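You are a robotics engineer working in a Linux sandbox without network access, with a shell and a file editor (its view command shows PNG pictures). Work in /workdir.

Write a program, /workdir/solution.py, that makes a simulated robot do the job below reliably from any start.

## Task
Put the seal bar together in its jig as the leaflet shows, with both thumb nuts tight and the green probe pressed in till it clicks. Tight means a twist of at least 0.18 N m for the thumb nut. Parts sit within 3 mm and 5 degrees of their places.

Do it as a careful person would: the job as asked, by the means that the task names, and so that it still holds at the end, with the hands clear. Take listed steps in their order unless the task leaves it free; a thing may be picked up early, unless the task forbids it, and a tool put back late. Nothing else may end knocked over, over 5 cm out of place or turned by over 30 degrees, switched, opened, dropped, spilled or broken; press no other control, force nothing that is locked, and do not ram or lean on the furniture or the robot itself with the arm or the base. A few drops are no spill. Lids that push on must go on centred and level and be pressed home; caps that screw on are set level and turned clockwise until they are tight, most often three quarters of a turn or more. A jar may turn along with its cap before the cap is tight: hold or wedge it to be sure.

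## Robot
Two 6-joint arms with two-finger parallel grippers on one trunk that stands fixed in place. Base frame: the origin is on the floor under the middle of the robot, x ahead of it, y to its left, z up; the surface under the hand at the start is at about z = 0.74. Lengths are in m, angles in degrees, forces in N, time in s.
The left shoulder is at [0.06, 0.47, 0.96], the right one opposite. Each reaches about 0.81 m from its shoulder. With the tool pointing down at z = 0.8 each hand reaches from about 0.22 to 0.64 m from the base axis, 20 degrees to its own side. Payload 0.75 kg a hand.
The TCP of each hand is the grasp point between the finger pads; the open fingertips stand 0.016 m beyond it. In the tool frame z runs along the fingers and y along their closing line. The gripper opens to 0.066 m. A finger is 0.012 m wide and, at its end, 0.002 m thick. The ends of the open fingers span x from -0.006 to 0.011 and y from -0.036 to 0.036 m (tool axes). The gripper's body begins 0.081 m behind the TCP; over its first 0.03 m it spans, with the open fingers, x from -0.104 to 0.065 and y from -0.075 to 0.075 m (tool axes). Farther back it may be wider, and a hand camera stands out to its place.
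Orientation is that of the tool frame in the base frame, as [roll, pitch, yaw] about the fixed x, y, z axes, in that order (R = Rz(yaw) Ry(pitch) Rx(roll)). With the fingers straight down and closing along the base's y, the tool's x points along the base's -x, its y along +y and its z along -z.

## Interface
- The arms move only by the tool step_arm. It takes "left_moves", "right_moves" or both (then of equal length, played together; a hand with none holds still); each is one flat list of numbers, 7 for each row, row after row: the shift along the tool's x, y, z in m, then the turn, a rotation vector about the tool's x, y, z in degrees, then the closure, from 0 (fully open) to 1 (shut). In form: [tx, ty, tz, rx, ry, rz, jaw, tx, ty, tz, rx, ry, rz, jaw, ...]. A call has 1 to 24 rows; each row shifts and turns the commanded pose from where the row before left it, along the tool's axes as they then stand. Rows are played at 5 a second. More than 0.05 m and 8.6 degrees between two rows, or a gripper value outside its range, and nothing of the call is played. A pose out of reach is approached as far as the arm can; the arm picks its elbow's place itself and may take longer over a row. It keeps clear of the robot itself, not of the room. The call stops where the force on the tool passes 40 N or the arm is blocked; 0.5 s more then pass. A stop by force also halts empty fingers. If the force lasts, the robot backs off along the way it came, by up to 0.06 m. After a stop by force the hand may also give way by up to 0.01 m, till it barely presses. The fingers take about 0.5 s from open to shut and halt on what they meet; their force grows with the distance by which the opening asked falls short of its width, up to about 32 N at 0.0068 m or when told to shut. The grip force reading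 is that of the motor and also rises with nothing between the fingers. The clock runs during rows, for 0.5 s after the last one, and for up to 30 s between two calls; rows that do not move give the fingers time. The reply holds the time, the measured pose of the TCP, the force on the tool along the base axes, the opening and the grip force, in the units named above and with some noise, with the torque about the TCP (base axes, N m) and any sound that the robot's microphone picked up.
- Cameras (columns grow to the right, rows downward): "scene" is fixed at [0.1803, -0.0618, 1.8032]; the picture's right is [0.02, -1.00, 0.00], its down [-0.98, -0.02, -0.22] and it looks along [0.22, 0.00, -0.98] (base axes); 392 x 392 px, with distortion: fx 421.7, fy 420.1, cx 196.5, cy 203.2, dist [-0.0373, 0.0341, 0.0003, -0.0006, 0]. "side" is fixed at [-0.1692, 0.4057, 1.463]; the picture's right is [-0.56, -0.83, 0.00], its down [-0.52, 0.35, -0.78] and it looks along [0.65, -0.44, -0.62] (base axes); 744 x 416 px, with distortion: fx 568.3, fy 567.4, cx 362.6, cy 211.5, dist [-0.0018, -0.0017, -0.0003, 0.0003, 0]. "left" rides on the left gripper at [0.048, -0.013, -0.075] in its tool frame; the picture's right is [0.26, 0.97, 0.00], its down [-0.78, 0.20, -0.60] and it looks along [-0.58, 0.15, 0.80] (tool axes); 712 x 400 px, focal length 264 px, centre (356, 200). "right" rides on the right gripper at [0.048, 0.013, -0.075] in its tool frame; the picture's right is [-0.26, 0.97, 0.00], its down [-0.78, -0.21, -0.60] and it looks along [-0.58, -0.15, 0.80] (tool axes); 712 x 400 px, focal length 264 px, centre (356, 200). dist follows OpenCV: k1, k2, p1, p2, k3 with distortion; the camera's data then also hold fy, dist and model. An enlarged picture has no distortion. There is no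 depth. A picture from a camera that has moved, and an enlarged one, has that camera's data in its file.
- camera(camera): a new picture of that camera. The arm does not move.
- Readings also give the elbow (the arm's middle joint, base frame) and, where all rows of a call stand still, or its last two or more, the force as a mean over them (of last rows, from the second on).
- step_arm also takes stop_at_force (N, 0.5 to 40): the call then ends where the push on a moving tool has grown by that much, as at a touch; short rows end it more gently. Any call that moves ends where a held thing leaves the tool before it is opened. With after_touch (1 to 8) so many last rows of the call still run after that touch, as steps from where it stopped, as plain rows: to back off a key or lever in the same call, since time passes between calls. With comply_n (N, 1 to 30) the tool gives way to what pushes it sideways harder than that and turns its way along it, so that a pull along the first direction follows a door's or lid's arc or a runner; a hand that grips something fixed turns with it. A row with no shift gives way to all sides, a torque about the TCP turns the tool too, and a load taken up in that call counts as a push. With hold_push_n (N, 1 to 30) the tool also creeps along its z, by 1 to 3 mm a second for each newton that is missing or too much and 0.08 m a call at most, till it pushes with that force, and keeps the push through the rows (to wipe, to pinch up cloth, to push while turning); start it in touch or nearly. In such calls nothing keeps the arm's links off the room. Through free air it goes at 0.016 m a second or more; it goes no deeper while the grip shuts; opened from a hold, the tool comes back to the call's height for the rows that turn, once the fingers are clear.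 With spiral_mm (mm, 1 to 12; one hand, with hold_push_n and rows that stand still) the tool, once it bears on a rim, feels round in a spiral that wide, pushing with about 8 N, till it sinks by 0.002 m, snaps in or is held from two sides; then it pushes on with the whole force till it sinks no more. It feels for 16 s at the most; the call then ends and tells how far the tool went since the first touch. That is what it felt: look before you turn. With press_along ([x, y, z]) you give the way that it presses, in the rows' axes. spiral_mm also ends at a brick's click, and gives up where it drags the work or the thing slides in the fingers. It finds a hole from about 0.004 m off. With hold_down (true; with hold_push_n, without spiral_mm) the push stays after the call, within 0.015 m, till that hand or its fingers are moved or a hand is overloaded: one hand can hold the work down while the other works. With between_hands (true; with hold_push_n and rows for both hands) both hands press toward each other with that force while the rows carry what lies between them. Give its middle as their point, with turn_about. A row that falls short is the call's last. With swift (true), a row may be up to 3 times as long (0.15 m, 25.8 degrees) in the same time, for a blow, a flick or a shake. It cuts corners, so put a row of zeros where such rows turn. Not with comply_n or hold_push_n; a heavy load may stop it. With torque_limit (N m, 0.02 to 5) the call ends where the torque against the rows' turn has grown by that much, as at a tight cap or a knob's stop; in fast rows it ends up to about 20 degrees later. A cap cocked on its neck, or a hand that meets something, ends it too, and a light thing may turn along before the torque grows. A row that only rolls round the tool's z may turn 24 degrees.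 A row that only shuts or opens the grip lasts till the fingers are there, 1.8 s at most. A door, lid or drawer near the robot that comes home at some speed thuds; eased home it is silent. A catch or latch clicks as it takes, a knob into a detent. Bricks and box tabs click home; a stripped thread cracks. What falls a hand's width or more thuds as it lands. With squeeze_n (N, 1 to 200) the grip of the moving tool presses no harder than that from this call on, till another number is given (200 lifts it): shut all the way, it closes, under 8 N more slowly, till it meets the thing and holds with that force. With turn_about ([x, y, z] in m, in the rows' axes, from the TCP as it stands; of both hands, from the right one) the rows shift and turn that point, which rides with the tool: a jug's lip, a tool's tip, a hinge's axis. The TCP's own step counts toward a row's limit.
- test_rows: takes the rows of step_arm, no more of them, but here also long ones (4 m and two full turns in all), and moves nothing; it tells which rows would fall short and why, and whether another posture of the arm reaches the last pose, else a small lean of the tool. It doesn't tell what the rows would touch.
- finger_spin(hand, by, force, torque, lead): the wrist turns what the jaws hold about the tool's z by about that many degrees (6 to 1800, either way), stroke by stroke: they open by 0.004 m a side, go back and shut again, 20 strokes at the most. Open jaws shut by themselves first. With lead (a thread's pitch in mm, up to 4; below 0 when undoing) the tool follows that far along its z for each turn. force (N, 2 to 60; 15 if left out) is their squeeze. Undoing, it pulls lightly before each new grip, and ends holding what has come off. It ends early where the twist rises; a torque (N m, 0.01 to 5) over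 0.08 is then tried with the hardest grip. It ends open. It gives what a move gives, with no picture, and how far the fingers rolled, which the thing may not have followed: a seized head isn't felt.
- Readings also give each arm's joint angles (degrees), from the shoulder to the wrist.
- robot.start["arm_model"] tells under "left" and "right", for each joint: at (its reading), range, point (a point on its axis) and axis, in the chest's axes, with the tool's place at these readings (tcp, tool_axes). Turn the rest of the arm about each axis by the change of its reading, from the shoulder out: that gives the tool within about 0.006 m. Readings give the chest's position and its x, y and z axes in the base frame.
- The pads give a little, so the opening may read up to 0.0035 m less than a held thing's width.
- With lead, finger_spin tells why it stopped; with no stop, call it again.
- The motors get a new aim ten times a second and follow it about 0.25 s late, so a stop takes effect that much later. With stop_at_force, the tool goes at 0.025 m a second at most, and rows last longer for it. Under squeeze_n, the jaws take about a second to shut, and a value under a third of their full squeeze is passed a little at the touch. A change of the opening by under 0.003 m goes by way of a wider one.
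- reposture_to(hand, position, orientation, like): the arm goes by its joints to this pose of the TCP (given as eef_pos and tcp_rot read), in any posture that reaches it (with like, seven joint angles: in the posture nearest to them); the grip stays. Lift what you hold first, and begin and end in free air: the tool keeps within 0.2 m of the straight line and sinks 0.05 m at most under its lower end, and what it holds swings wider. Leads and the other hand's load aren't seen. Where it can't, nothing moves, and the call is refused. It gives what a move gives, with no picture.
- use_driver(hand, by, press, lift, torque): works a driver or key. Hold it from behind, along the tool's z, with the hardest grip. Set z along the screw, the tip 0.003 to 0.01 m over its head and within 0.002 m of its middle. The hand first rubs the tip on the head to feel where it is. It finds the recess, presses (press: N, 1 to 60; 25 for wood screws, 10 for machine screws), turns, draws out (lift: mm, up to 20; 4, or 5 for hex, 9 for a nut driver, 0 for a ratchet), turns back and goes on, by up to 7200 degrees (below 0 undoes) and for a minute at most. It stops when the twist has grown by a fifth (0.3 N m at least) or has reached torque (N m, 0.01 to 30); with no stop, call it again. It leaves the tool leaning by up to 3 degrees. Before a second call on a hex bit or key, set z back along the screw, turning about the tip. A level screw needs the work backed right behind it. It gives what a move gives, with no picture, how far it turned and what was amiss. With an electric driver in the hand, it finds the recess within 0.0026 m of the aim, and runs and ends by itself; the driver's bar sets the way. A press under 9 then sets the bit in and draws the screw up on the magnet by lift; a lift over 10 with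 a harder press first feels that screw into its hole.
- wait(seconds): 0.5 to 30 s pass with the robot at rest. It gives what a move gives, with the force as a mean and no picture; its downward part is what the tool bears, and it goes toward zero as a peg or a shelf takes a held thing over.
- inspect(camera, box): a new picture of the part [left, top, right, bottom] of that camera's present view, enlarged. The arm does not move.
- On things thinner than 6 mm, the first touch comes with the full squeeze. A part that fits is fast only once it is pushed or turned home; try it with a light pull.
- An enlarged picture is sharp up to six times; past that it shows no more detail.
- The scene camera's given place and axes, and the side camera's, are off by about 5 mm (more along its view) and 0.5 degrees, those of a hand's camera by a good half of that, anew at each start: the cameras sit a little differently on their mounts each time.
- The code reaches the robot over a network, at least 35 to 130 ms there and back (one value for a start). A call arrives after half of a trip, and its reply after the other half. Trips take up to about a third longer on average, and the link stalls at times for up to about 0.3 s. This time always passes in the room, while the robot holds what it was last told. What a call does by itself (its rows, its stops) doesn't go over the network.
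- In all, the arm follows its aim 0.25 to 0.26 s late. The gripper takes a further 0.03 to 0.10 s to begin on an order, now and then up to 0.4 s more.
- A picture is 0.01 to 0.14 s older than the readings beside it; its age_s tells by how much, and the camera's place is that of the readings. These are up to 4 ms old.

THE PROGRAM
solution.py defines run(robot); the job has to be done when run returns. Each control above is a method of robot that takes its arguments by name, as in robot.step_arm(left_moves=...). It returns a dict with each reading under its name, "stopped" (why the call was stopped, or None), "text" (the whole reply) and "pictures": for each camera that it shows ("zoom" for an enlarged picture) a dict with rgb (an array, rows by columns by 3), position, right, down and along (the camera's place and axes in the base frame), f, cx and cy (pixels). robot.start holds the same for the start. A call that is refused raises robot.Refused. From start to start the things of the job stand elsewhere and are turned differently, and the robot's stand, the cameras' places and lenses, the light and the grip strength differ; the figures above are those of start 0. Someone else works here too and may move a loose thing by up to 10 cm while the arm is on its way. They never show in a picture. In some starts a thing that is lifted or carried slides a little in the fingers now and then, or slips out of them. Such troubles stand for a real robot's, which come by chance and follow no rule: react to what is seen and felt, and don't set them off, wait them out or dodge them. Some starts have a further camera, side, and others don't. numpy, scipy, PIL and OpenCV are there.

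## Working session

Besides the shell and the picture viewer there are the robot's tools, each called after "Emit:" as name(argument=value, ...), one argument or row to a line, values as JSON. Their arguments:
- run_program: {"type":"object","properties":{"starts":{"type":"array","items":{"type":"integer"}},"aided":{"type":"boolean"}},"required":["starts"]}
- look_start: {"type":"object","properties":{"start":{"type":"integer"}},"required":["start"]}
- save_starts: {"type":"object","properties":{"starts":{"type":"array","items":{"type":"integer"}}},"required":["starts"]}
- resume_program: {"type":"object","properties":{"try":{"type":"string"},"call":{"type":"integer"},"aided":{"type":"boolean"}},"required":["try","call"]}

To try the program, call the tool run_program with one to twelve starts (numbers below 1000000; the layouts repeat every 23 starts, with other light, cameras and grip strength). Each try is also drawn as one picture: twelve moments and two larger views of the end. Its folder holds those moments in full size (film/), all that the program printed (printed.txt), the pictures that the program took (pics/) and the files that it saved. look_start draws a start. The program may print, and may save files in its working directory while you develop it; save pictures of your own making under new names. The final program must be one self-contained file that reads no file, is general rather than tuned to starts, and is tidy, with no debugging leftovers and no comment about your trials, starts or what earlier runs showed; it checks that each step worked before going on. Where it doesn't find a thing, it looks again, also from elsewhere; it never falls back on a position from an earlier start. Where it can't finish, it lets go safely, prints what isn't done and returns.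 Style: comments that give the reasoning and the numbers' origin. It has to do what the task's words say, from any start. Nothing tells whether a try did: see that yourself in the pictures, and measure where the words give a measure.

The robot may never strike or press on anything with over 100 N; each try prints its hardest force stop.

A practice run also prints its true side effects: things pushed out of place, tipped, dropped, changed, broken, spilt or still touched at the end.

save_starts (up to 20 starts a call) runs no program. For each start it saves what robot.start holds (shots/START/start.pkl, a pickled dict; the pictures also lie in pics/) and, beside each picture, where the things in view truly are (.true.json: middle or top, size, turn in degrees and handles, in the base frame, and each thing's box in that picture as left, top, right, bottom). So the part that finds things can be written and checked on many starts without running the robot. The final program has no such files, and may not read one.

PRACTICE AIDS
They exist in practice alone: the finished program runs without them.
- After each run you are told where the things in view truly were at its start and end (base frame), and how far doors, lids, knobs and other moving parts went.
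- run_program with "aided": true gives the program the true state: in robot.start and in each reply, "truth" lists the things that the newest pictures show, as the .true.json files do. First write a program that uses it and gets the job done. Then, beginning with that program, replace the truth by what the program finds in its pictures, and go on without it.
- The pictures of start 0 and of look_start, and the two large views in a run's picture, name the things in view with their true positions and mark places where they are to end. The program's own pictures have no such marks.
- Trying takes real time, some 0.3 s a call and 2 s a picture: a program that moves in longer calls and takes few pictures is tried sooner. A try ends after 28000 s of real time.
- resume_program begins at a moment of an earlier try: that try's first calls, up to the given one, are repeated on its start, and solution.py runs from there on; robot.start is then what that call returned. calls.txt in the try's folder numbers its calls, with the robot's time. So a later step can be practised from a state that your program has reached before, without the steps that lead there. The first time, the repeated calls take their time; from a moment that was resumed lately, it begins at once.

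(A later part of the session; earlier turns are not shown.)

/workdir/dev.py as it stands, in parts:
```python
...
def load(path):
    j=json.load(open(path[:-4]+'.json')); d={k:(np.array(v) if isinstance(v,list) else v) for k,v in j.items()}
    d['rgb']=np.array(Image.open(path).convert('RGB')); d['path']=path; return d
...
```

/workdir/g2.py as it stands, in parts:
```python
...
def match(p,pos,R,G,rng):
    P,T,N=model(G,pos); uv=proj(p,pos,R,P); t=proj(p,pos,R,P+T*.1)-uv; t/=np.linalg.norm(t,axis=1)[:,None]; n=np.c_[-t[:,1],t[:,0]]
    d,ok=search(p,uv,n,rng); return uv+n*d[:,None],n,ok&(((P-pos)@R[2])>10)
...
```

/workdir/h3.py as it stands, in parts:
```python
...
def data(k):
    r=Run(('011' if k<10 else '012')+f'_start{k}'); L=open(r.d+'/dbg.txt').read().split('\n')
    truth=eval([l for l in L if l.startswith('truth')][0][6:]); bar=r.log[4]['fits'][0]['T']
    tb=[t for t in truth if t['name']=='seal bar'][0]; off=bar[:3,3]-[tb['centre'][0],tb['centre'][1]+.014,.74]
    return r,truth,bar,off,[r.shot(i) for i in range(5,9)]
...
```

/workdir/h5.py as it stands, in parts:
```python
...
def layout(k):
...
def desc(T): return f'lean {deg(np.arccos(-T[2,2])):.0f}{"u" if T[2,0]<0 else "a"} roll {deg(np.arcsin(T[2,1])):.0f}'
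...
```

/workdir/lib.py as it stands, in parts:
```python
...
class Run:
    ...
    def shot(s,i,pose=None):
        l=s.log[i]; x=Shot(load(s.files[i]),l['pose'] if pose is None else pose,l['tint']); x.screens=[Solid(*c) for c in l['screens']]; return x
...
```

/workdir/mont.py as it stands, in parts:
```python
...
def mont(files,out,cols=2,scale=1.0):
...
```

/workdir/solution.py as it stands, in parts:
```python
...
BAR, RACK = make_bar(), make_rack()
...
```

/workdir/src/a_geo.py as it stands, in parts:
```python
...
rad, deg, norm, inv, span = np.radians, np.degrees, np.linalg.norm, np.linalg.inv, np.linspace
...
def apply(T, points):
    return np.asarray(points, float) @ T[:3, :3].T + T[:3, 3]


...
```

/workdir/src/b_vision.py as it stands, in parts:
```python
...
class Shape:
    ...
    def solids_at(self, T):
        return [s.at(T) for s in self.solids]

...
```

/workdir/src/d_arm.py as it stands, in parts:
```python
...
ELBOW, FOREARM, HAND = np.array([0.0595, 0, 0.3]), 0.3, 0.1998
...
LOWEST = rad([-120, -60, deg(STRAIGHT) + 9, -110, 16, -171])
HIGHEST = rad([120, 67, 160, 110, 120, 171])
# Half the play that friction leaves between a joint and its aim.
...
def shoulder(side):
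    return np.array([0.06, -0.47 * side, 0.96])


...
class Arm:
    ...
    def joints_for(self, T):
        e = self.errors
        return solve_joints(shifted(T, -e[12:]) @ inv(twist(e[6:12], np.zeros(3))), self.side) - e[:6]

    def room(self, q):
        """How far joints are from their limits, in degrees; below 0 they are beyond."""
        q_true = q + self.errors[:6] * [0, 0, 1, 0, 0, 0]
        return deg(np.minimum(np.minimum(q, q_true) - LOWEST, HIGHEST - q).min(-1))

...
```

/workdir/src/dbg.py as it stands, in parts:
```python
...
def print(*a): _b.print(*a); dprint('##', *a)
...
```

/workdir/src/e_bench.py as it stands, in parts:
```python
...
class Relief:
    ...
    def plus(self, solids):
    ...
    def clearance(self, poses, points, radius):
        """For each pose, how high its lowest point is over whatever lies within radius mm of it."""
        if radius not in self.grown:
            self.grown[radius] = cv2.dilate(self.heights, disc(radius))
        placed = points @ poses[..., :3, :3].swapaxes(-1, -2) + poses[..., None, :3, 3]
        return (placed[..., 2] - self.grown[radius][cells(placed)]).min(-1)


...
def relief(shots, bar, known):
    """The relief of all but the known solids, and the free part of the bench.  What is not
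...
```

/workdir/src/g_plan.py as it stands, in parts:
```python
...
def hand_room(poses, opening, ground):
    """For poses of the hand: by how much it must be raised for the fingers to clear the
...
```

```bash
cd /workdir && cat src/e_bench.py src/f_eyes.py src/g_plan.py src/dbg.py src/x4.py build.sh h5.py lib.py show.py
```

```text
# ---------------------------------------------------------------- the bench

# The plan of the bench, in cells of 1 mm: rows along x, columns along y.
CORNER = np.array([0.1, -0.7])
GRID = np.dstack(np.mgrid[:820, :1400]) * MM + CORNER


def cells(points):
    """Row and column of the plan under each point."""
    index = np.clip(np.rint((points[..., :2] - CORNER) / MM), 0, np.array(GRID.shape[:2]) - 1)
    return tuple(np.moveaxis(index.astype(int), -1, 0))


def disc(radius):
    return cv2.getStructuringElement(cv2.MORPH_ELLIPSE, (2 * radius + 1, 2 * radius + 1))


def wider_than(mask, radius):
    """The parts of a mask into which a disc of that radius fits."""
    core = cv2.distanceTransform(mask.astype(np.uint8), cv2.DIST_L2, 5) > radius
    return cv2.distanceTransform((~core).astype(np.uint8), cv2.DIST_L2, 5) <= radius + 1


def plan_view(shots, height):
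    """The colours that the pictures show, laid on a level plane so high above the bench."""
    points = np.dstack([GRID[::2, ::2], np.full(GRID[::2, ::2].shape[:2], TABLE + height)])
    plan = np.full(points.shape[:2], UNSEEN, np.uint8)
    for shot in shots:
        plan = np.where(plan == UNSEEN, shot.plan(points), plan)
    return plan.repeat(2, 0).repeat(2, 1)


def candidates(shape, rest, shots, yaws, count=4):
    """The poses on the bench, the likeliest first, at which the shape's patches lie on their
    colours.  rest is its pose over the point of the bench top that it stands on."""
    points, colour = apply(rest, shape.patches[:, :3]), shape.patches[:, 3].astype(int)
    own = np.flatnonzero(colour != BLUE)
    plan = plan_view(shots, points[own, 2].mean())
    suits = np.stack([cv2.blur(SUITS[c][plan], (3, 3)) for c in range(len(SUITS))])
    # Only where its innermost patch fits, on things much smaller than the leaflet.
    key = own[norm(points[own, :2], axis=1).argmin()]
    likely = (suits[colour[key]] > 0.7) & ~wider_than(plan != BLUE, 75)
    where = GRID[::3, ::3][likely[::3, ::3]]
    if len(where) == 0:
        return []
    scores = np.array([suits[(colour, *cells(where[:, None] + ((points - points[key]) @ rot(EZ, yaw).T)[:, :2]))]
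                       .mean(1) for yaw in yaws])
    found = []
    while len(found) < count and scores.max() > 0.62:
        turn, k = np.unravel_index(scores.argmax(), scores.shape)
        R = rot(EZ, yaws[turn])
        found.append(frame(np.r_[where[k] - (R @ points[key])[:2], TABLE], R) @ rest)
        scores[:, norm(where - where[k], axis=1) < 20 * MM] = 0
    return found


class Relief:
    """How high things stand on the bench, for keeping the hand and its load clear of them."""

    def __init__(self, heights):
        self.heights, self.grown = heights, {}

    def plus(self, solids):
        heights = self.heights.copy()
        for solid in solids:
            (top, left), (bottom, right) = np.transpose(cells(np.array([solid.corners.min(0), solid.corners.max(0)])))
            area = np.s_[top:bottom + 1, left:right + 1]
            roofs = solid.planes[solid.planes[:, 2] > 0.02]
            z = (-(GRID[area] @ roofs[:, :2].T + roofs[:, 3]) / roofs[:, 2]).min(-1)
            inside = solid.distance(np.dstack([GRID[area], z])) < 0.5 * MM
            heights[area] = np.where(inside, np.maximum(z, heights[area]), heights[area])
        return Relief(heights)

    def clearance(self, poses, points, radius):
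        """For each pose, how high its lowest point is over whatever lies within radius mm of it."""
        if radius not in self.grown:
            self.grown[radius] = cv2.dilate(self.heights, disc(radius))
        placed = points @ poses[..., :3, :3].swapaxes(-1, -2) + poses[..., None, :3, 3]
        return (placed[..., 2] - self.grown[radius][cells(placed)]).min(-1)


def bench_front(shots, bar):
    """The x of the bench's front edge, where the dark floor gives way to the top."""
    x = np.arange(0.15, bar[0, 3] - 0.1, 2 * MM)
    points = np.dstack([*np.meshgrid(x, span(-0.35, 0.35, 50)), np.full((50, len(x)), TABLE)])
    blue = np.zeros(points.shape[:2])
    for shot in shots:
        uv = shot.pixels(points)[0].astype(np.float32)
        blue = np.maximum(blue, cv2.remap(shot.rgb[..., 2] - shot.rgb[..., 0], uv, None, cv2.INTER_NEAREST))
    return x[2 + np.median(blue[:, 4:] - blue[:, :-4], axis=0).argmax()]


def relief(shots, bar, known):
    """The relief of all but the known solids, and the free part of the bench.  What is not
    blue stands on the bench, and its width tells its height: the plate's thin rest is 10 mm
    high, the probe's stand 45 mm, and the leaflet and the bin behind the bar are walls."""
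    plan, eye = plan_view(shots, 0), shots[0].pose[:3, 3]
    explained = np.zeros_like(plan)
    for solid in known:
        rays = solid.corners - eye
        shadow = np.vstack([eye + rays * (TABLE - eye[2]) / rays[:, 2:], solid.corners])
        cv2.fillConvexPoly(explained, cv2.convexHull(np.transpose(cells(shadow)[::-1]).astype(np.int32)), 1)
    bench = GRID[..., 0] > bench_front(shots, bar) + 5 * MM
    other = bench & (plan != BLUE) & (plan != UNSEEN) & (cv2.dilate(explained, disc(4)) == 0)
    heights = np.full(plan.shape, TABLE, np.float32)
    heights[wider_than(other, 2.5)] = TABLE + 11 * MM
    heights[wider_than(other, 11.5)] = TABLE + 48 * MM
    heights[wider_than(other & (GRID[..., 0] > bar[0, 3]), 35)] = TABLE + 0.27
    free = bench & (plan != UNSEEN) & (heights == np.float32(TABLE)) & (explained == 0)
    return Relief(heights).plus([DECK]), free


# ---------------------------------------------------------------- the cameras

class Eyes:
    """The scene camera and the hands' cameras, all tied to the bar."""

    def __init__(self, robot, arms):
        self.robot, self.arms, self.start = robot, arms, robot.start["pictures"]
        self.scene_pose = camera_pose(self.start["scene"])
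        self.tint = {}

    def pose(self, camera):
        arm = self.arms.get(camera)
        return arm.pose @ arm.mount if arm else self.scene_pose

    def shot(self, camera, box=None):
        """A new picture of the whole view or of a part; enlarging takes out the distortion."""
        rows, columns = self.start[camera]["rgb"].shape[:2]
        box = [0, 0, columns, rows] if box is None else [float(b) for b in box]
        picture = self.robot.inspect(camera=camera, box=box)["pictures"]["zoom"]
        if camera not in self.tint:
            self.tint[camera] = bench_tint(picture["rgb"])
        pose = self.pose(camera)
        if camera in self.arms:
            pose = self.arms[camera].camera_at(camera_pose(picture))
        screens = [s for arm in self.arms.values() for s in arm.solids(whole=arm.name != camera)]
        return Shot(picture, pose, self.tint[camera], screens)

    def close_up(self, camera, points, margin=10 * MM):
        """A picture enlarged, up to six times, to the points and a margin round them."""
        view = self.start[camera]
        size = np.array(view["rgb"].shape[1::-1])
        local = apply(inv(self.pose(camera)), points)
        local = local[local[:, 2] > 0.02]
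        if len(local) == 0:
            return self.shot(camera)
        uv = view["f"] * local[:, :2] / local[:, 2:] + [view["cx"], view["cy"]]
        border = view["f"] * margin / local[:, 2].mean()
        low, high = np.clip(uv.min(0) - border, 0, size), np.clip(uv.max(0) + border, 0, size)
        half = size * max(1 / 6, ((high - low) / size).max()) / 2
        middle = np.clip((low + high) / 2, half, size - half)
        return self.shot(camera, np.r_[middle - half, middle + half])

    def overview(self):
        """The scene camera's view in four quarters."""
        size = np.array(self.start["scene"]["rgb"].shape[1::-1])
        return [self.shot("scene", np.r_[corner, corner + 0.52 * size])
                for corner in 0.48 * size * np.array([[0, 0], [0, 1], [1, 0], [1, 1]])]

    def find_bar(self):
        """The bar's pose; the scene camera's is corrected to agree with it."""
        for guess in candidates(BAR, frame(), self.overview(), range(0, 360, 4), 2):
            shot = self.close_up("scene", apply(guess, BAR.patches[:, :3]))
            bar = locate(BAR, guess, [shot], spread((5, 5, 0.01), (0.01, 0.01, 3))).pose
            fit = locate(BAR, bar, [shot], spread(5, 0.5), self.scene_pose[:3, 3])
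            if fit.share > 0.45:
                self.scene_pose = bar @ inv(fit.pose) @ self.scene_pose
                return bar
        raise Trouble("the seal bar is not in view")

    def find_fingertips(self, arm):
        """Measure how the hand's camera sits against the fingers.  The known opening gives the scale."""
        arm.grip(0.04, 4)
        tips = fingertips(arm.gap)
        shot = self.close_up(arm.name, apply(arm.pose, tips.edges[:, :3]), 6 * MM)
        shot.pose, shot.screens = arm.mount, []
        fit = max((match_edges(tips, frame((x * MM, y * MM, 0)), frame(), [shot], spread(3, 0.1), np.zeros(3), [],
                               (3, 2, 1.5, 1, 0.7, 0.5, 0.3)) for x in (-4, 0, 4) for y in (-4, 0, 4)),
                  key=lambda fit: fit.found)
        if fit.share > 0.75:
            arm.mount = inv(fit.pose) @ arm.mount
        arm.grip(WIDEST)
        return fit.share > 0.75

    def sight_bar(self, arm, bar, solids=()):
        """Let the hand's camera tell from the bar where the hand truly is."""
        shot, hand = self.close_up(arm.name, apply(bar, BAR.patches[:, :3]), 0.06), arm.pose
        fit = locate(BAR, bar, [shot], 1.3 * arm.pose_doubt(), hand[:3, 3], solids)
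        if fit.share > 0.62 and fit.found > 100:
            arm.learn(bar @ inv(fit.pose) @ hand, fit.cov)
            return True
        return False


# ---------------------------------------------------------------- how to hold things

class Kind:
    """A kind of part.  It is pinched across its x, and seats are its places in the bar's frame."""

    def __init__(self, name, shape, width, rest, yaws, seats, above, turns, grips, costs, shallower=0, fall=0):
        self.name, self.shape, self.width = name, shape, width * MM
        self.yaws = yaws                        # the ways it may point on the bench
        self.rest = frame(rest * MM * EZ)       # as it lies on the bench
        self.seats = [frame(np.array(seat[:3]) * MM, rot(EX, seat[3])) for seat in seats]
        self.above = above * MM                 # over its seat by this much, it touches nothing
        self.turns = frame(R=np.array(turns))   # those that leave it looking the same
        self.shallower = shallower * MM         # how much higher it may be pinched
        self.fall = fall * MM                   # from how high it may be let go
        self.skin = skin(shape.solids, 6)
        body = np.array([apply(grip, BODY) for grip in grips])
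        apart = np.min([solid.distance(body).min(1) for solid in shape.solids], axis=0) > 4 * MM
        self.grips, self.costs = np.array(grips)[apart], np.array(costs)[apart]


def pinches(places, height, lowest, leans, rolls, off_centre):
    """Poses of the tool in a part's frame, and their costs.  The tool leans about the closing
    line and aims at (0, place, height); the lower corner of a fingertip gets down to lowest."""
    grips, costs = [], []
    for place, lean, roll in product(places, leans, rolls):
        R = rot(EX, lean) @ leaning(90, 0, roll)
        beyond = (height - lowest - 5 * abs(np.sin(rad(lean)))) / np.cos(rad(lean))
        grips.append(frame((np.array([0, place, height]) + R[:, 2] * (beyond - 16)) * MM, R))
        costs.append(off_centre * abs(place) + (lean / 25) ** 2)
    return grips, costs


BODY = skin(GRIPPER, 12)
LEANS, HALF_TURN = range(-56, 57, 4), [np.eye(3), rot(EZ, 180)]
# The fingers cannot follow a heater into its groove, so it rolls the last millimetres by itself.
HEATER = Kind("heater", make_heater(), 12.5, 7.3, range(0, 360, 3), [(x, -14.9, BAR_TOP, 0) for x in (GROOVE_X, -GROOVE_X)], 12,
              [rot(EY, a) for a in range(0, 360, 6)], *pinches(range(-30, 46, 10), 0, -4, LEANS, (0, 180), 0.15), fall=9)
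CLAMP = Kind("clamp", make_slab(16, LIGHT), 54, 0, range(0, 180, 3), [(0, 0, BAR_TOP, 0)], STUD_TOP - BAR_TOP,
             HALF_TURN, *pinches(range(-24, 25, 6), 10, 2, LEANS, (0,), 0.3), shallower=4)
PLATE = Kind("plate", make_slab(10, BROWN), 54, 0, range(0, 180, 3), [(0, 0, CLAMP_TOP, 0)], STUD_TOP - CLAMP_TOP,
             HALF_TURN, *pinches(range(-36, 37, 6), 7, 1.5, LEANS, (0,), 0.15), shallower=2.5)
NUT = Kind("nut", make_nut(), 27.3, 0, [0], [(0, y, PLATE_TOP, 0) for y in (STUD_Y, -STUD_Y)], STUD_TOP - PLATE_TOP,
           [rot(EZ, a) for a in range(0, 360, 10)], *pinches((0,), 13, 4, LEANS, (0,), 0), shallower=5)
# The probe lies down but goes in upright, so the tool leans toward its tip both times.
PROBE = Kind("probe", make_probe(), 18, 9, range(0, 360, 6), [(0, 0, PLATE_TOP + 19, 90)], 33,
             [rot(EY, a) for a in range(0, 360, 10)], *pinches((2,), 0, -6.5, LEANS, (0, 180), 0), shallower=4)


def hand_room(poses, opening, ground):
    """For poses of the hand: by how much it must be raised for the fingers to clear the
    ground, and a mark for the room that the whole hand then has (minus infinity: too little)."""
    points = skin(fingers(opening), 5)
    raised = np.maximum(0, 0.9 * MM - ground.clearance(poses, points, 1))
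    poses = shifted(poses, np.outer(raised, EZ))
    mark = 4 * (ground.clearance(poses, points, 5) > 0) + np.clip(ground.clearance(poses, BODY, 12) / MM, -10, 16) / 3
    return raised, np.where(ground.clearance(poses, BODY, 5) > 3 * MM, mark, -np.inf)


def rate(arm, kind, grips, pose, ground, opening, give, above=0.02):
    """For each grip of a part at this pose: the mark of the best way to hold it so, and the
    tool's pose then.  The tool may stay higher by give, and must be able to rise by above."""
    tools = pose @ kind.turns @ grips[:, None]
    marks = np.full(tools.shape[:2], -np.inf)
    fit = (tools[..., 2, 2] < -0.2) & (abs(tools[..., 2, 1]) < (0.7 if kind is HEATER else 0.35))
    if fit.any():
        room = np.minimum(*(arm.room(arm.joints_for(shifted(tools[fit], up * EZ))) for up in (0, above)))
        fit[fit], room = room > 0, room[room > 0]
    if fit.any():
        raised, mark = hand_room(tools[fit], opening, ground)
        # One finger lower than the other, or the hand held higher, makes the grip less sure.
        mark += 2.5 * np.sqrt(np.minimum(room, 14)) - 12 * abs(tools[fit][:, 2, 1]) - raised / MM
        marks[fit] = np.where(raised <= give, mark, -np.inf)
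        tools[fit] = shifted(tools[fit], np.outer(raised, EZ))
    return marks.max(1), tools[np.arange(len(tools)), marks.argmax(1)]


def rate_place(arm, kind, grips, target, ground):
    return rate(arm, kind, grips, target, ground, kind.width + 5 * MM, kind.fall, kind.above + 5 * MM)


class Move:
    """One arm taking a part from the tool pose pick, with the fingers so far open, to a target."""

    def __init__(self, mark, arm, pick, opening, target):
        self.mark, self.arm, self.pick, self.opening, self.target = mark, arm, pick, opening, target


def plan_move(arms, kind, pose, target, ground):
    """The best move of a part to the target in one grip, or None."""
    moves = []
    for arm in arms:
        there = rate_place(arm, kind, kind.grips, target, ground)[0] - kind.costs
        good = np.argsort(-there)[:min(120, np.isfinite(there).sum())]
        for spare, cost in ((12, 0), (6, 5)) if len(good) else ():
            opening = min(WIDEST, kind.width + spare * MM)
            here, picks = rate(arm, kind, kind.grips[good], pose, ground, opening, kind.shallower)
            marks = here + there[good] - cost
            if np.isfinite(marks.max()):
                moves.append(Move(marks.max(), arm, picks[marks.argmax()], opening, target))
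    return max(moves, key=lambda move: move.mark, default=None)


def spots(kind, free, near):
    """Poses on free parts of the bench, those nearest to a point first."""
    room = cv2.distanceTransform(free.astype(np.uint8), cv2.DIST_L2, 5) * MM
    found = []
    for (x, y), yaw in product(GRID[::30, ::30][room[::30, ::30] > 0.03], [a for a in kind.yaws if a % 30 == 0]):
        T = frame((x, y, TABLE), rot(EZ, yaw)) @ kind.rest
        if room[cells(apply(T, kind.skin))].min() > 16 * MM:
            found.append(T)
    return sorted(found, key=lambda T: norm(T[:2, 3] - near))


def plan_detour(arms, kind, pose, seat, ground, free):
    """A move to a place on the bench from which some arm can bring the part to its seat."""
    found = []
    for spot in spots(kind, free, np.array([0.4, 0.5 * seat[1, 3]]))[:150]:
        first = plan_move(arms, kind, pose, spot, ground)
        second = first and plan_move(arms, kind, spot, seat, ground)
        if second:
            found.append((first.mark + second.mark, first))
            if len(found) == 6:
                break
    return max(found, key=lambda f: f[0])[1] if found else None

# ---- development only
import pickle, time as _time
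_LOG = []
import builtins as _b
_OUT = open('dbg.txt', 'w')
def dprint(*a): _b.print(*a, file=_OUT); _OUT.flush()
def print(*a): _b.print(*a); dprint('##', *a)
_shot0 = Eyes.shot
def _shot(self, camera, box=None):
    s = _shot0(self, camera, box); s.index = len(_LOG); s.camera = camera
    _LOG.append(dict(camera=camera, pose=s.pose.copy(), tint=self.tint[camera], screens=[(x.corners, x.planes) for x in s.screens], fits=[],
                     arms={n: (a.pose, a.q, a.gap, a.mount, a.errors) for n, a in self.arms.items()}))
    return s
Eyes.shot = _shot
_locate0 = locate
def _name(shape):
    for k, v in globals().items():
        if v is shape or getattr(v, 'shape', None) is shape: return k
    return '?'
def locate(shape, T, shots, sigma, pivot=None, solids=()):
    f = _locate0(shape, T, shots, sigma, pivot, solids)
    o = offset(T, f.pose)
    dprint('   fit', _name(shape), [(s.camera, s.index) for s in shots], f.found, round(f.share, 2), 'moved', (o[:3] * 1e3).round(1), deg(o[3:]).round(1),
          'sd', (np.sqrt(np.diag(f.cov)) * [1e3, 1e3, 1e3, 57, 57, 57]).round(1))
    for s in shots: _LOG[s.index]['fits'].append(dict(name=_name(shape), T0=T, T=f.pose, sigma=sigma, pivot=pivot, pose=s.pose.copy(), share=f.share, group=[x.index for x in shots],
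                                                      solids=[(x.corners, x.planes) for x in solids]))
    return f
_CALLS = []
_play0 = Arm.play
def _play(self, aims, **k):
    q0 = self.q; r = _play0(self, aims, **k)
    _CALLS.append(dict(name=self.name, q0=q0, aim=self.aim, q=self.q, edges=self.edges.copy(), pose=self.pose, n=len(aims), text=self.reply['text'], stopped=r))
    if r: dprint('   STOP', self.name, r)
    odd = [l for l in self.reply['text'].split('\n') if not l.startswith(('left', 'right', 'chest', 'clock'))]
    if odd: dprint('   REPLY', self.reply['clock'], odd)
    return r
Arm.play = _play
np.set_printoptions(suppress=True, linewidth=200, precision=4)
_run0 = run
def run(robot):
    try: _run0(robot)
    finally: pickle.dump((_LOG, _CALLS), open('log.pkl', 'wb'))
def run(robot):
    arms = {n: Arm(robot, n) for n in ('left', 'right')}
    eyes = Eyes(robot, arms)
    flat = Relief(np.full(GRID.shape[:2], TABLE + .1, np.float32))
    park = lambda a, g: a.travel(frame((.27, -.47 * a.side, 1.03), leaning(0, 0)), g, pace=35)
    for a in arms.values(): park(a, flat)
    bar = eyes.find_bar(); print('bar', bar[:3, 3], heading(bar[:3, 0]))
    shots = eyes.overview()
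    ground, free = relief(shots, BAR.solids_at(bar))
    cv2.imwrite('relief.png', np.clip((ground.heights - TABLE) * 3000, 0, 255).astype(np.uint8))
    truth = {t['name'] + str(i): t for i, t in enumerate(robot.start['truth'])}
    mid = apply(bar, [0, -.014, .03])
    for a in arms.values():
        print('tips', eyes.find_fingertips(a), a.mount[:3, 3])
        az = heading(mid - shoulder(a.side))
        for daz, tilt, roll, d in ((0, 30, 0, .3), (0, 30, 0, .24), (30, 45, 0, .22), (-25, 40, 60, .2), (30, 35, 140, .2), (30, 35, -140, .2), (-20, 30, -70, .2)):
            try: a.travel(a.looking_at(mid, az + daz * a.side, tilt, roll, d), ground)
            except Trouble as e: print(e); continue
            print(a.name, eyes.sight_bar(a, bar), deg(a.errors[:6]).round(1), (a.errors[[6,7,8,12,13,14]] * 1e3).round(1))
        g = a.pose
        for k, d in enumerate(np.array([[0, 0, 0], [5, 0, 0], [0, 0, -8], [0, -3, 0], [-1.5, 1.5, 0], [0, 0, 10], [20, 20, 0]]) * MM):
            g = shifted(g, d - [.002, 0, 0]); ms = []
            for i in range(5):
                a.move(g); o = offset(a.pose, g); ms.append((round(norm(o[:3]) * 1e3, 1), round(deg(norm(o[3:])), 2)))
                if np.hypot(norm(o[:3]), .05 * norm(o[3:])) < .4e-3: break
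            print('servo', d, [tuple(map(float,m)) for m in ms], deg(a.edges).round(2).tolist())
        for n, t in truth.items():
            p = np.array(t['centre'])
            if not any(w in n for w in ('heater', 'plate', 'nut', 'probe')) or (p[1] > .1) != (a.side < 0): continue
            az = heading(p - shoulder(a.side))
            for daz, tilt, roll, d in ((40, 45, 0, .19), (-40, 45, 0, .19), (0, 20, 120, .19)):
                try: a.travel(a.looking_at(p, az + daz, tilt, roll, d), ground)
                except Trouble as e: print(n, e); continue
                s = eyes.close_up(a.name, p[None], max(t['size']) * .6); print('view', n, s.index, t)
        park(a, ground)
#!/bin/bash
# build.sh [extra files]: core modules + extras -> solution.py
cd /workdir; cat src/a_geo.py src/b_vision.py src/c_shapes.py src/d_arm.py src/e_bench.py src/f_eyes.py $(for f in "$@"; do echo src/$f.py; done) > solution.py; python3 -c "exec(open('/workdir/solution.py').read())"
from h3 import *
import sys
class FakeArm(Arm):
    def __init__(s,name): s.name=name; s.side=1 if name=='right' else -1; s.errors=np.zeros(15)
arms=[FakeArm('left'),FakeArm('right')]
def layout(k):
    fn=f'v/lay{k}.pkl'; r,truth,bar,off,shots=data(k)
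    if os.path.exists(fn): loose,rack=pickle.load(open(fn,'rb'))
    else:
        views=[re.match(r'view (.*?) (\d+) (\{.*)',l) for l in open(r.d+'/dbg.txt')]; views=[(eval(m[3]),int(m[2])) for m in views if m]; loose=[]
        rack=locate(RACK,candidates(RACK,frame(),shots,range(0,180,4),1)[0],shots,spread((3,3,.1),(.1,.1,3))).pose
        for kind,word in((HEATER,'cart'),(CLAMP,'clamp'),(PLATE,'plate'),(NUT,'nut'),(PROBE,'probe')):
            C=candidates(kind.shape,frame((0,0,.02)) if kind is HEATER else kind.rest,shots,kind.yaws,8)
            for t,i in [v for v in views if word in v[0]['name']]:
                T=min(C,key=lambda T:norm(T[:2,3]-off[:2]-t['centre'][:2])+.003*[c is T for c in C].index(True))
                if kind is PLATE: T=shifted(T,[0,0,t['centre'][2]-.745])
                f=locate(kind.shape,T,[r.shot(i)],spread((3,3,.1),(.1,.1,3)) if kind is not PLATE else spread((4,4,.5),(7,7,3))); loose.append((kind.name,f.pose))
        pickle.dump((loose,rack),open(fn,'wb'))
    K={x.name:x for x in(HEATER,CLAMP,PLATE,NUT,PROBE)}
    return shots,bar,[(K[n],T) for n,T in loose],rack
def desc(T): return f'lean {deg(np.arccos(-T[2,2])):.0f}{"u" if T[2,0]<0 else "a"} roll {deg(np.arcsin(T[2,1])):.0f}'
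if __name__=='__main__':
  ims=[]
  for k in map(int,sys.argv[1:]):
    shots,bar,loose,rack=layout(k); stack=BAR
    sol=lambda L:[s for kind,T in L for s in kind.shape.solids_at(T)]
    print('== start',k,bar[:2,3].round(3),'front',round(bar[0,3]-bench_front(shots,bar),3))
    base,free=relief(shots,bar,BAR.solids_at(bar)+RACK.solids_at(rack)+sol(loose))
    g=base.plus(BAR.solids_at(bar)+RACK.solids_at(rack)+sol(loose)); ims.append(cv2.cvtColor(np.clip((g.heights-TABLE)*3500+40*~free,0,255).astype(np.uint8)[::-2,::-2][:,70:-70].copy(),cv2.COLOR_GRAY2RGB))
    for kind in(HEATER,CLAMP,PLATE,NUT,PROBE):
        for seat in kind.seats:
            t0=time.time(); opts=[]
            for item in [l for l in loose if l[0] is kind]:
                g=base.plus(stack.solids_at(bar)+RACK.solids_at(rack)+sol([l for l in loose if l is not item]))
                opts.append((plan_move(arms,kind,item[1],bar@seat,g),item,g))
            m,item,g=max(opts,key=lambda o:o[0].mark if o[0] else -99); txt=''; pose=item[1]
            if not m:
                m=plan_detour(arms,kind,pose,bar@seat,g,free)
                if m: txt=f'DETOUR {m.arm.name} {m.mark:.0f} {desc(m.pick)} to {m.target[:2,3].round(2)} {heading(m.target[:3,0]):.0f}; '; pose=m.target; m=plan_move(arms,kind,pose,bar@seat,g)
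            if m:
                G=inv(pose)@m.pick; mk,pl=rate_place(m.arm,kind,G[None],bar@seat,g)
                txt+=f'{m.arm.name} {m.mark:.0f} open {m.opening*1e3:.0f} {desc(m.pick)} y {(apply(G,[0,0,.012])[1])*1e3:.0f} -> {desc(pl[0])} room {m.arm.room(m.arm.joints_for(pl[0])):.0f} up {((pl[0]@inv(G))[2,3]-(bar@seat)[2,3])*1e3:.1f}'
            print(' ',kind.name,txt or 'NONE',f'{time.time()-t0:.0f}s')
            loose=[l for l in loose if l is not item]; stack=stack.plus(kind.shape,seat)
  mont(ims[:6],'v/a.png',3,1)
from dev import *
for f in ('a_geo','b_vision','c_shapes','d_arm','e_bench','f_eyes','g_plan'):
    if os.path.exists(f'/workdir/src/{f}.py'): exec(open(f'/workdir/src/{f}.py').read())
def campose(p): return frame(p['position'],M(p).T)
def overlay(shot,items,solids=(),im=None,col=(255,0,0)):
    im=shot.rgb.astype(np.uint8).copy() if im is None else im
    for shape,T in items:
        e=shape.outline(apply(inv(T),shot.pose[:3,3])); P=apply(T,e[:,:3]); P=P[shot.sees(P,list(solids)+shape.solids_at(T))]
        for u in shot.pixels(P)[0]: cv2.circle(im,tuple(np.round(u*16).astype(int)),13,col,-1,cv2.LINE_AA,4)
    return im
def wire(shot,solids,im=None,col=(0,255,0)):
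    im=shot.rgb.astype(np.uint8).copy() if im is None else im
    for s in solids:
        uv,z=shot.pixels(s.corners)
        if (z>.005).all(): cv2.polylines(im,[cv2.convexHull(np.clip(uv,-5000,5000).round().astype(np.int32))],True,col,1,cv2.LINE_AA)
    return im
def mount(s):
    R=np.array([[-.2542*s,.9672,0],[-.7766,-.2032*s,-.5963],[-.5764,-.1527*s,.8028]]);u,_,vt=np.linalg.svd(R)
    return frame([.0489-.0035,.0121*s,-.0744],(u@vt).T)
def shape_of(n):
    v=globals()[n]; return getattr(v,'shape',v)
class Run:
    def __init__(s,d):
        d='runs/'+d
        s.d=d; s.log,s.calls=pickle.load(open(d+'/log.pkl','rb')); s.files=sorted(glob.glob(d+'/pics/*_zoom.png'),key=lambda f:int(os.path.basename(f).split('_')[0]))[-len(s.log):]
    def shot(s,i,pose=None):
        l=s.log[i]; x=Shot(load(s.files[i]),l['pose'] if pose is None else pose,l['tint']); x.screens=[Solid(*c) for c in l['screens']]; return x
    def show(s,i,screens=False):
        l=s.log[i]; x=s.shot(i); im=x.rgb.astype(np.uint8).copy()
        for f in l['fits']:
            x.pose=f['pose']
            if f['name']!='?': im=overlay(x,[(shape_of(f['name']),f['T'])],[Solid(*c) for c in f['solids']],im)
        if screens: im=wire(x,[c.at(x.pose) for c in x.screens],im)
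        cv2.putText(im,str(i),(3,14),0,.5,(255,255,0)); return im
from lib import *
import sys
r=Run(sys.argv[1]); mont([r.show(int(i),len(sys.argv[2])>1) for i in sys.argv[4:]],'v/a.png',int(sys.argv[2][0]),float(sys.argv[3]))
```

View /workdir/start0/pics/000_scene.png

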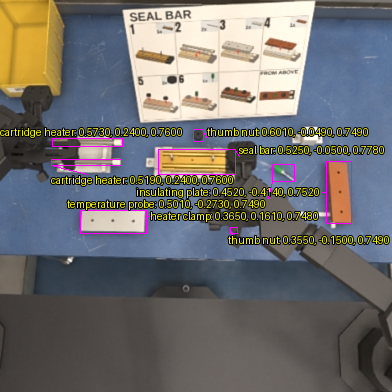

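View /workdir/start0/pics/000_side.png

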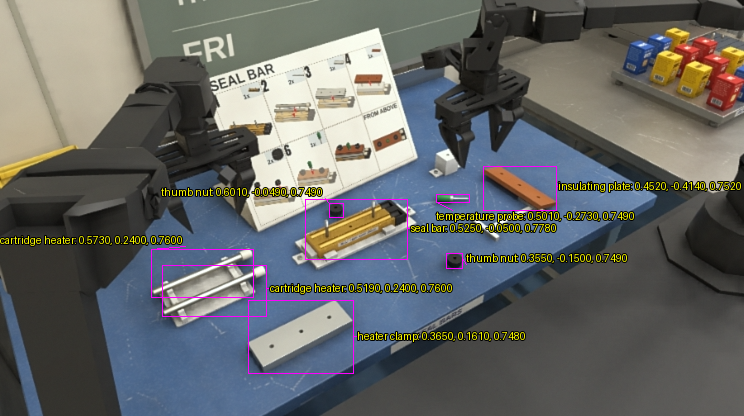

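```bash
cd /workdir && cat h3.py | head -30; cat > h6.py <<'EOF'
from h5 import *
k=1
shots,bar,loose,rack=layout(k)
print(bar[:3,3], data(k)[3])
sol=lambda L:[s for kind,T in L for s in kind.shape.solids_at(T)]
base,free=relief(shots,bar,BAR.solids_at(bar)+RACK.solids_at(rack)+sol(loose))
stack=BAR
for s in HEATER.seats: stack=stack.plus(HEATER.shape,s)
g=base.plus(stack.solids_at(bar))
kind=CLAMP
for arm in arms:
    G=np.array([x for x in kind.grips if abs(apply(x,[0,0,.012])[1])<.004])
    tools=bar@kind.seats[0]@kind.turns@G[:,None]; tools=tools.reshape(-1,4,4)
    q=arm.joints_for(tools); room=arm.room(q); raised,mark=hand_room(tools,.059,g)
    for T,qq,r,ra,m in zip(tools,q,room,raised,mark):
        if T[1,2]*arm.side>.2: print(arm.name,desc(T),deg(qq).round(0),round(r),round(ra*1e3,1),round(m,1), round(norm(T[:3,3]-HAND*T[:3,2]-shoulder(arm.side)),3), (g.clearance(T,BODY,5)*1e3).round())
EOF
python3 h6.py
```

```text
from lib import *
import re,time
def data(k):
    r=Run(('011' if k<10 else '012')+f'_start{k}'); L=open(r.d+'/dbg.txt').read().split('\n')
    truth=eval([l for l in L if l.startswith('truth')][0][6:]); bar=r.log[4]['fits'][0]['T']
    tb=[t for t in truth if t['name']=='seal bar'][0]; off=bar[:3,3]-[tb['centre'][0],tb['centre'][1]+.014,.74]
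    return r,truth,bar,off,[r.shot(i) for i in range(5,9)]
if __name__=='__main__':
  for k in range(20):
    r,truth,bar,off,shots=data(k); out=f'{k} off {(off*1e3).round(0)[:2]} '
    for kind,word,rest,yaws in((RACK,'xx',frame(),range(0,180,4)),(HEATER,'cart',frame((0,0,.02)),range(0,360,3)),(CLAMP,'clamp',CLAMP.rest,range(0,180,4)),(PLATE,'plate',frame((0,0,.005)),range(0,180,4)),(NUT,'nut',NUT.rest,[0]),(PROBE,'probe',PROBE.rest,range(0,360,8))):
        shape=getattr(kind,'shape',kind); t=time.time()
        P=[np.array(t['centre'])+off for t in truth if word in t['name']] or [bar[:3,3]+[.021,.287,0]]
        out+=f'| {word} '
        for T in candidates(shape,rest,shots,yaws,len(P)+1):
            c=apply(T,[0,-.019 if kind is PROBE else 0,0]); d=min(norm(c[:2]-p[:2]) for p in P)
            ss=[s for s in shots if s.covers(s.pixels(T[:3,3])[0],10)]
            f=locate(shape,T,ss,spread((3,3,.5),(.5,.5,3)) if kind is not PLATE else spread(4,(7,7,3)))
            out+=f'{d*1e3:.0f}:{f.share:.2f} '
    print(out)
[0.5827 0.0107 0.74  ] [ 0.0077 -0.0033  0.    ]
left lean 52u roll 0 [-29.  75.  29. -54.  58.  83.] -8 0.0 9.3 0.598 37.0
left lean 56u roll 0 [-28.  75.  32. -60.  57.  89.] -8 0.0 9.3 0.596 29.0
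left lean 56a roll -0 [-29.  76.  29. -59.  58. -93.] -9 0.0 6.5 0.598 8.0
left lean 52a roll -0 [-29.  77.  25. -53.  59. -99.] -10 0.0 9.3 0.601 18.0
left lean 48a roll -0 [ -30.   80.   17.  -46.   63. -106.] -13 0.0 9.3 0.605 28.0
left lean 44a roll -0 [ -31.   82.   11.  -40.   67. -112.] -15 0.0 9.3 0.61 37.0
left lean 40a roll -0 [ -32.   81.   11.  -36.   68. -115.] -14 0.0 9.3 0.615 36.0
left lean 36a roll -0 [ -33.   80.   11.  -32.   70. -117.] -13 0.0 9.3 0.621 40.0
left lean 32a roll -0 [ -34.   79.   11.  -27.   72. -120.] -12 0.0 9.3 0.628 38.0
left lean 28a roll -0 [ -35.   79.   11.  -23.   75. -122.] -12 0.0 9.3 0.635 42.0
left lean 24a roll -0 [ -36.   78.   11.  -20.   77. -124.] -11 0.0 9.3 0.642 41.0
left lean 20a roll -0 [ -37.   78.   11.  -16.   79. -126.] -11 0.0 9.3 0.651 45.0
left lean 16a roll -0 [ -38.   77.   11.  -13.   82. -127.] -10 0.0 9.3 0.659 48.0
left lean 12a roll -0 [ -39.   77.   11.   -9.   84. -129.] -10 0.0 9.3 0.668 68.0
left lean 12u roll 0 [-39.  77.  11.  -9.  84.  51.] -10 0.0 9.3 0.668 72.0
left lean 16u roll 0 [-38.  77.  11. -13.  82.  53.] -10 0.0 9.3 0.659 58.0
left lean 20u roll 0 [-37.  78.  11. -16.  79.  54.] -11 0.0 9.3 0.651 48.0
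left lean 24u roll 0 [-36.  78.  11. -20.  77.  56.] -11 0.0 9.3 0.642 44.0
left lean 28u roll 0 [-35.  79.  11. -23.  75.  58.] -12 0.0 9.3 0.635 40.0
left lean 32u roll 0 [-34.  79.  11. -27.  72.  60.] -12 0.0 9.3 0.628 43.0
left lean 36u roll 0 [-33.  80.  11. -32.  70.  63.] -13 0.0 9.3 0.621 39.0
left lean 40u roll 0 [-32.  81.  11. -36.  68.  65.] -14 0.0 9.3 0.615 38.0
left lean 44u roll 0 [-31.  82.  11. -40.  67.  68.] -15 0.0 9.3 0.61 35.0
left lean 48u roll 0 [-30.  80.  17. -46.  63.  74.] -13 0.0 9.3 0.605 39.0
left lean 52u roll 0 [-29.  77.  25. -53.  59.  81.] -10 0.0 9.3 0.601 32.0
left lean 56u roll 0 [-29.  76.  29. -59.  58.  87.] -9 0.0 9.3 0.598 27.0
left lean 56a roll -0 [-28.  75.  32. -60.  57. -91.] -8 0.0 6.5 0.596 8.0
left lean 52a roll -0 [-29.  75.  29. -54.  58. -97.] -8 0.0 9.3 0.598 18.0
right lean 52u roll -0 [ 31.  84.  11.  50.  63. -74.] -17 0.0 6.0 0.611 12.0
right lean 56u roll -0 [ 30.  85.  11.  55.  62. -78.] -18 0.0 3.4 0.608 4.0
right lean 56a roll 0 [ 30.  85.  11.  55.  62. 102.] -18 0.0 -inf 0.611 3.0
right lean 52a roll 0 [ 31.  84.  11.  50.  63. 106.] -17 0.0 8.3 0.614 13.0
right lean 48a roll 0 [ 32.  83.  11.  45.  64. 109.] -16 0.0 9.3 0.618 23.0
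right lean 44a roll 0 [ 33.  82.  11.  40.  66. 112.] -15 0.0 9.3 0.622 34.0
right lean 40a roll 0 [ 33.  81.  11.  36.  68. 115.] -14 0.0 9.3 0.628 37.0
right lean 36a roll 0 [ 34.  80.  11.  31.  70. 118.] -13 0.0 9.3 0.634 40.0
right lean 32a roll 0 [ 35.  79.  11.  27.  72. 120.] -12 0.0 9.3 0.641 38.0
right lean 28a roll 0 [ 36.  79.  11.  23.  74. 123.] -12 0.0 9.3 0.648 42.0
right lean 24a roll 0 [ 37.  78.  11.  20.  77. 125.] -11 0.0 9.3 0.656 41.0
right lean 20a roll 0 [ 38.  78.  11.  16.  79. 126.] -11 0.0 9.3 0.664 45.0
right lean 16a roll 0 [ 39.  77.  11.  13.  82. 128.] -10 0.0 9.3 0.673 48.0
right lean 12a roll 0 [ 40.  77.  11.   9.  84. 129.] -10 0.0 9.3 0.682 68.0
right lean 12u roll -0 [ 40.  77.  11.   9.  84. -51.] -10 0.0 9.3 0.682 72.0
right lean 16u roll -0 [ 39.  77.  11.  13.  82. -52.] -10 0.0 9.3 0.673 58.0
right lean 20u roll -0 [ 38.  78.  11.  16.  79. -54.] -11 0.0 9.3 0.664 48.0
right lean 24u roll -0 [ 37.  78.  11.  20.  77. -55.] -11 0.0 9.3 0.656 44.0
right lean 28u roll -0 [ 36.  79.  11.  23.  74. -57.] -12 0.0 9.3 0.648 43.0
right lean 32u roll -0 [ 35.  79.  11.  27.  72. -60.] -12 0.0 9.3 0.641 43.0
right lean 36u roll -0 [ 34.  80.  11.  31.  70. -62.] -13 0.0 9.3 0.634 36.0
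right lean 40u roll -0 [ 33.  81.  11.  36.  68. -65.] -14 0.0 9.3 0.628 29.0
right lean 44u roll -0 [ 33.  82.  11.  40.  66. -68.] -15 0.0 9.3 0.622 21.0
right lean 48u roll -0 [ 32.  83.  11.  45.  64. -71.] -16 0.0 8.5 0.618 14.0
right lean 52u roll -0 [ 31.  84.  11.  50.  63. -74.] -17 0.0 6.0 0.614 6.0
right lean 56u roll -0 [ 30.  85.  11.  55.  62. -78.] -18 0.0 -inf 0.611 -2.0
right lean 56a roll 0 [ 30.  85.  11.  55.  62. 102.] -18 0.0 -inf 0.608 3.0
right lean 52a roll 0 [ 31.  84.  11.  50.  63. 106.] -17 0.0 8.3 0.611 13.0
```

```bash
cd /workdir && python3 - <<'EOF'
import pickle,json,glob
s=pickle.load(open('shots/1/start.pkl','rb'))
for n in('left','right'):
    m=s['arm_model'][n]
    for j in (m['joints'] if 'joints' in m else m): print(n,j if not isinstance(j,dict) else (j['at'],j['range']))
for k in range(20):
    t=json.load(open(glob.glob(f'shots/{k}/pics/*scene*.true.json')[0])); t=t['things'] if isinstance(t,dict) else t
    b=[x for x in t if x['name']=='seal bar']; s=pickle.load(open(f'shots/{k}/start.pkl','rb'))
    print(k,b[0]['centre'] if b else None, s['chest position'])
print(t[0])
EOF
```

```text
left at
left range
left point
left axis
left slides
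left tcp
left tool_axes
right at
right range
right point
right axis
right slides
right tcp
right tool_axes
0 [0.525, -0.05, 0.778] [-0.0001, -0.0, 0.9599]
1 [0.575, 0.0, 0.778] [-0.0001, -0.0001, 0.9601]
2 [0.475, 0.1, 0.778] [-0.0, -0.0001, 0.96]
3 [0.475, -0.05, 0.778] [-0.0, 0.0003, 0.9599]
4 [0.525, -0.05, 0.778] [-0.0001, 0.0, 0.96]
5 [0.575, -0.05, 0.778] [-0.0001, -0.0003, 0.9599]
6 [0.425, 0.05, 0.778] [-0.0001, -0.0, 0.9599]
7 [0.525, -0.05, 0.778] [0.0001, -0.0, 0.9599]
8 [0.575, 0.0, 0.778] [0.0, -0.0002, 0.96]
9 [0.525, -0.05, 0.778] [0.0001, -0.0002, 0.9598]
10 [0.525, 0.05, 0.778] [0.0001, 0.0002, 0.9601]
11 [0.525, 0.0, 0.778] [-0.0002, -0.0, 0.96]
12 [0.525, 0.05, 0.778] [0.0001, 0.0001, 0.9598]
13 [0.525, 0.0, 0.778] [0.0001, -0.0001, 0.9598]
14 [0.525, 0.0, 0.778] [-0.0, 0.0, 0.9601]
15 [0.575, 0.1, 0.778] [0.0001, -0.0001, 0.96]
16 [0.475, 0.05, 0.778] [0.0001, -0.0001, 0.9599]
17 [0.525, -0.05, 0.778] [0.0, -0.0001, 0.96]
18 [0.525, 0.05, 0.778] [0.0001, -0.0, 0.96]
19 [0.575, 0.05, 0.778] [0.0001, 0.0002, 0.96]
{'name': 'cartridge heater', 'centre': [0.569, 0.34, 0.76], 'size': [0.182, 0.017, 0.017], 'yaw': -90.0, 'tilt': 11, 'foot_top_z': [0.75, 0.77], 'box': [269, 270, 345, 282]}
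```

```bash
cd /workdir && python3 - <<'EOF'
import pickle,json,glob
s=pickle.load(open('shots/1/start.pkl','rb'))
for k,v in s['arm_model']['left'].items(): print(k,v)
t=json.load(open(glob.glob(f'shots/1/pics/*scene*.true.json')[0])); t=t['things'] if isinstance(t,dict) else t
for x in t: print(x)
EOF
ls v | head -50
```

```text
at [51.52, 15.13, 0.0, 82.12, 0.06, 84.01, 51.15]
range [[-175.0, 175.0], [-104.0, 70.0], [0.0, 0.0], [2.0, 178.0], [-175.0, 175.0], [-105.0, 126.0], [-175.0, 175.0]]
point [[0.06, 0.47, -0.048], [0.06, 0.47, 0.0], [0.06, 0.47, 0.0], [0.1445, 0.3637, 0.274], [0.268, 0.2084, 0.2488], [0.3297, 0.1307, 0.2362], [0.3282, 0.1325, 0.1315]]
axis [[0.0, 0.0, -1.0], [0.7828, 0.6223, 0.0], [0.0, 0.0, 0.0], [0.7828, 0.6223, 0.0], [-0.6173, 0.7765, 0.1262], [0.7827, 0.6224, -0.0011], [0.0145, -0.0165, 0.9998]]
slides [False, False, False, False, False, False, False]
tcp [0.3269, 0.134, 0.0365]
tool_axes [[-0.9999, 0.0054, 0.0138], [0.0056, 0.9999, 0.0164], [-0.0137, 0.0165, -0.9998]]
{'name': 'cartridge heater', 'centre': [0.569, 0.29, 0.76], 'size': [0.182, 0.017, 0.017], 'yaw': -90.0, 'tilt': 11, 'foot_top_z': [0.75, 0.77], 'box': [278, 175, 336, 220]}
{'name': 'cartridge heater', 'centre': [0.623, 0.29, 0.76], 'size': [0.182, 0.017, 0.017], 'yaw': -90.0, 'tilt': 11, 'foot_top_z': [0.75, 0.77], 'box': [291, 191, 350, 238]}
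{'name': 'heater clamp', 'centre': [0.443, 0.107, 0.748], 'size': [0.16, 0.054, 0.016], 'yaw': 111.0, 'tilt': 0, 'foot_top_z': [0.74, 0.756], 'box': [192, 170, 244, 234]}
{'name': 'insulating plate', 'centre': [0.441, -0.333, 0.754], 'size': [0.16, 0.054, 0.01], 'yaw': -106.0, 'tilt': 4, 'foot_top_z': [0.743, 0.766], 'box': [37, 285, 108, 330]}
{'name': 'thumb nut', 'centre': [0.411, -0.133, 0.749], 'size': [0.028, 0.028, 0.019], 'yaw': -170.0, 'tilt': 0, 'foot_top_z': [0.74, 0.759], 'box': [127, 242, 139, 254]}
{'name': 'thumb nut', 'centre': [0.563, -0.249, 0.749], 'size': [0.028, 0.028, 0.019], 'yaw': -174.0, 'tilt': 0, 'foot_top_z': [0.74, 0.759], 'box': [124, 322, 137, 333]}
{'name': 'temperature probe', 'centre': [0.492, -0.113, 0.749], 'size': [0.018, 0.018, 0.066], 'yaw': -143.0, 'tilt': 90, 'foot_top_z': [0.74, 0.758], 'box': [154, 255, 166, 282]}
{'name': 'seal bar', 'centre': [0.575, 0.0, 0.778], 'size': [0.198, 0.058, 0.059], 'yaw': -90.0, 'tilt': 0, 'foot_top_z': [0.748, 0.807], 'box': [176, 235, 256, 303]}
a.png
a0.png
a11.png
a16.png
arm.pkl
b.png
d_clamp.png
d_heater.png
d_nut.png
d_plate.png
d_probe.png
lay0.pkl
lay1.pkl
lay15.pkl
lay16.pkl
lay3.pkl
lay5.pkl
leaf.png
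poses.pkl
scenes0.png
scenes1.png
side.png
```

```bash
cd /workdir && sed -i 's/HIGHEST = rad(\[120, 67, 160/HIGHEST = rad([120, 68.5, 160/' src/d_arm.py && cat > h7.py <<'EOF'
from h5 import *
ims=[]
for k,word in((3,'probe'),(0,'nut')):
    r,truth,bar,off,shots=data(k)
    views=[re.match(r'view (.*?) (\d+) (\{.*)',l) for l in open(r.d+'/dbg.txt')]; views=[(eval(m[3]),int(m[2])) for m in views if m]
    for t,i in views:
        if word in t['name']: ims.append(r.shot(i).rgb.astype(np.uint8)); print(t)
ims.append(cv2.resize(cv2.cvtColor(cv2.imread('v/leaf.png'),cv2.COLOR_BGR2RGB),None,fx=1,fy=1))
mont(ims[:3],'v/a.png',3,.8)
EOF
python3 h7.py
```

```text
{'name': 'temperature probe', 'centre': [0.528, -0.074, 0.749], 'size': [0.018, 0.018, 0.066], 'yaw': 180.0, 'tilt': 90, 'foot_top_z': [0.74, 0.758]}
{'name': 'thumb nut', 'centre': [0.601, -0.049, 0.749], 'size': [0.028, 0.028, 0.019], 'yaw': 179.0, 'tilt': 0, 'foot_top_z': [0.74, 0.759]}
{'name': 'thumb nut', 'centre': [0.355, -0.15, 0.749], 'size': [0.028, 0.028, 0.019], 'yaw': 122.0, 'tilt': 0, 'foot_top_z': [0.74, 0.759]}
```

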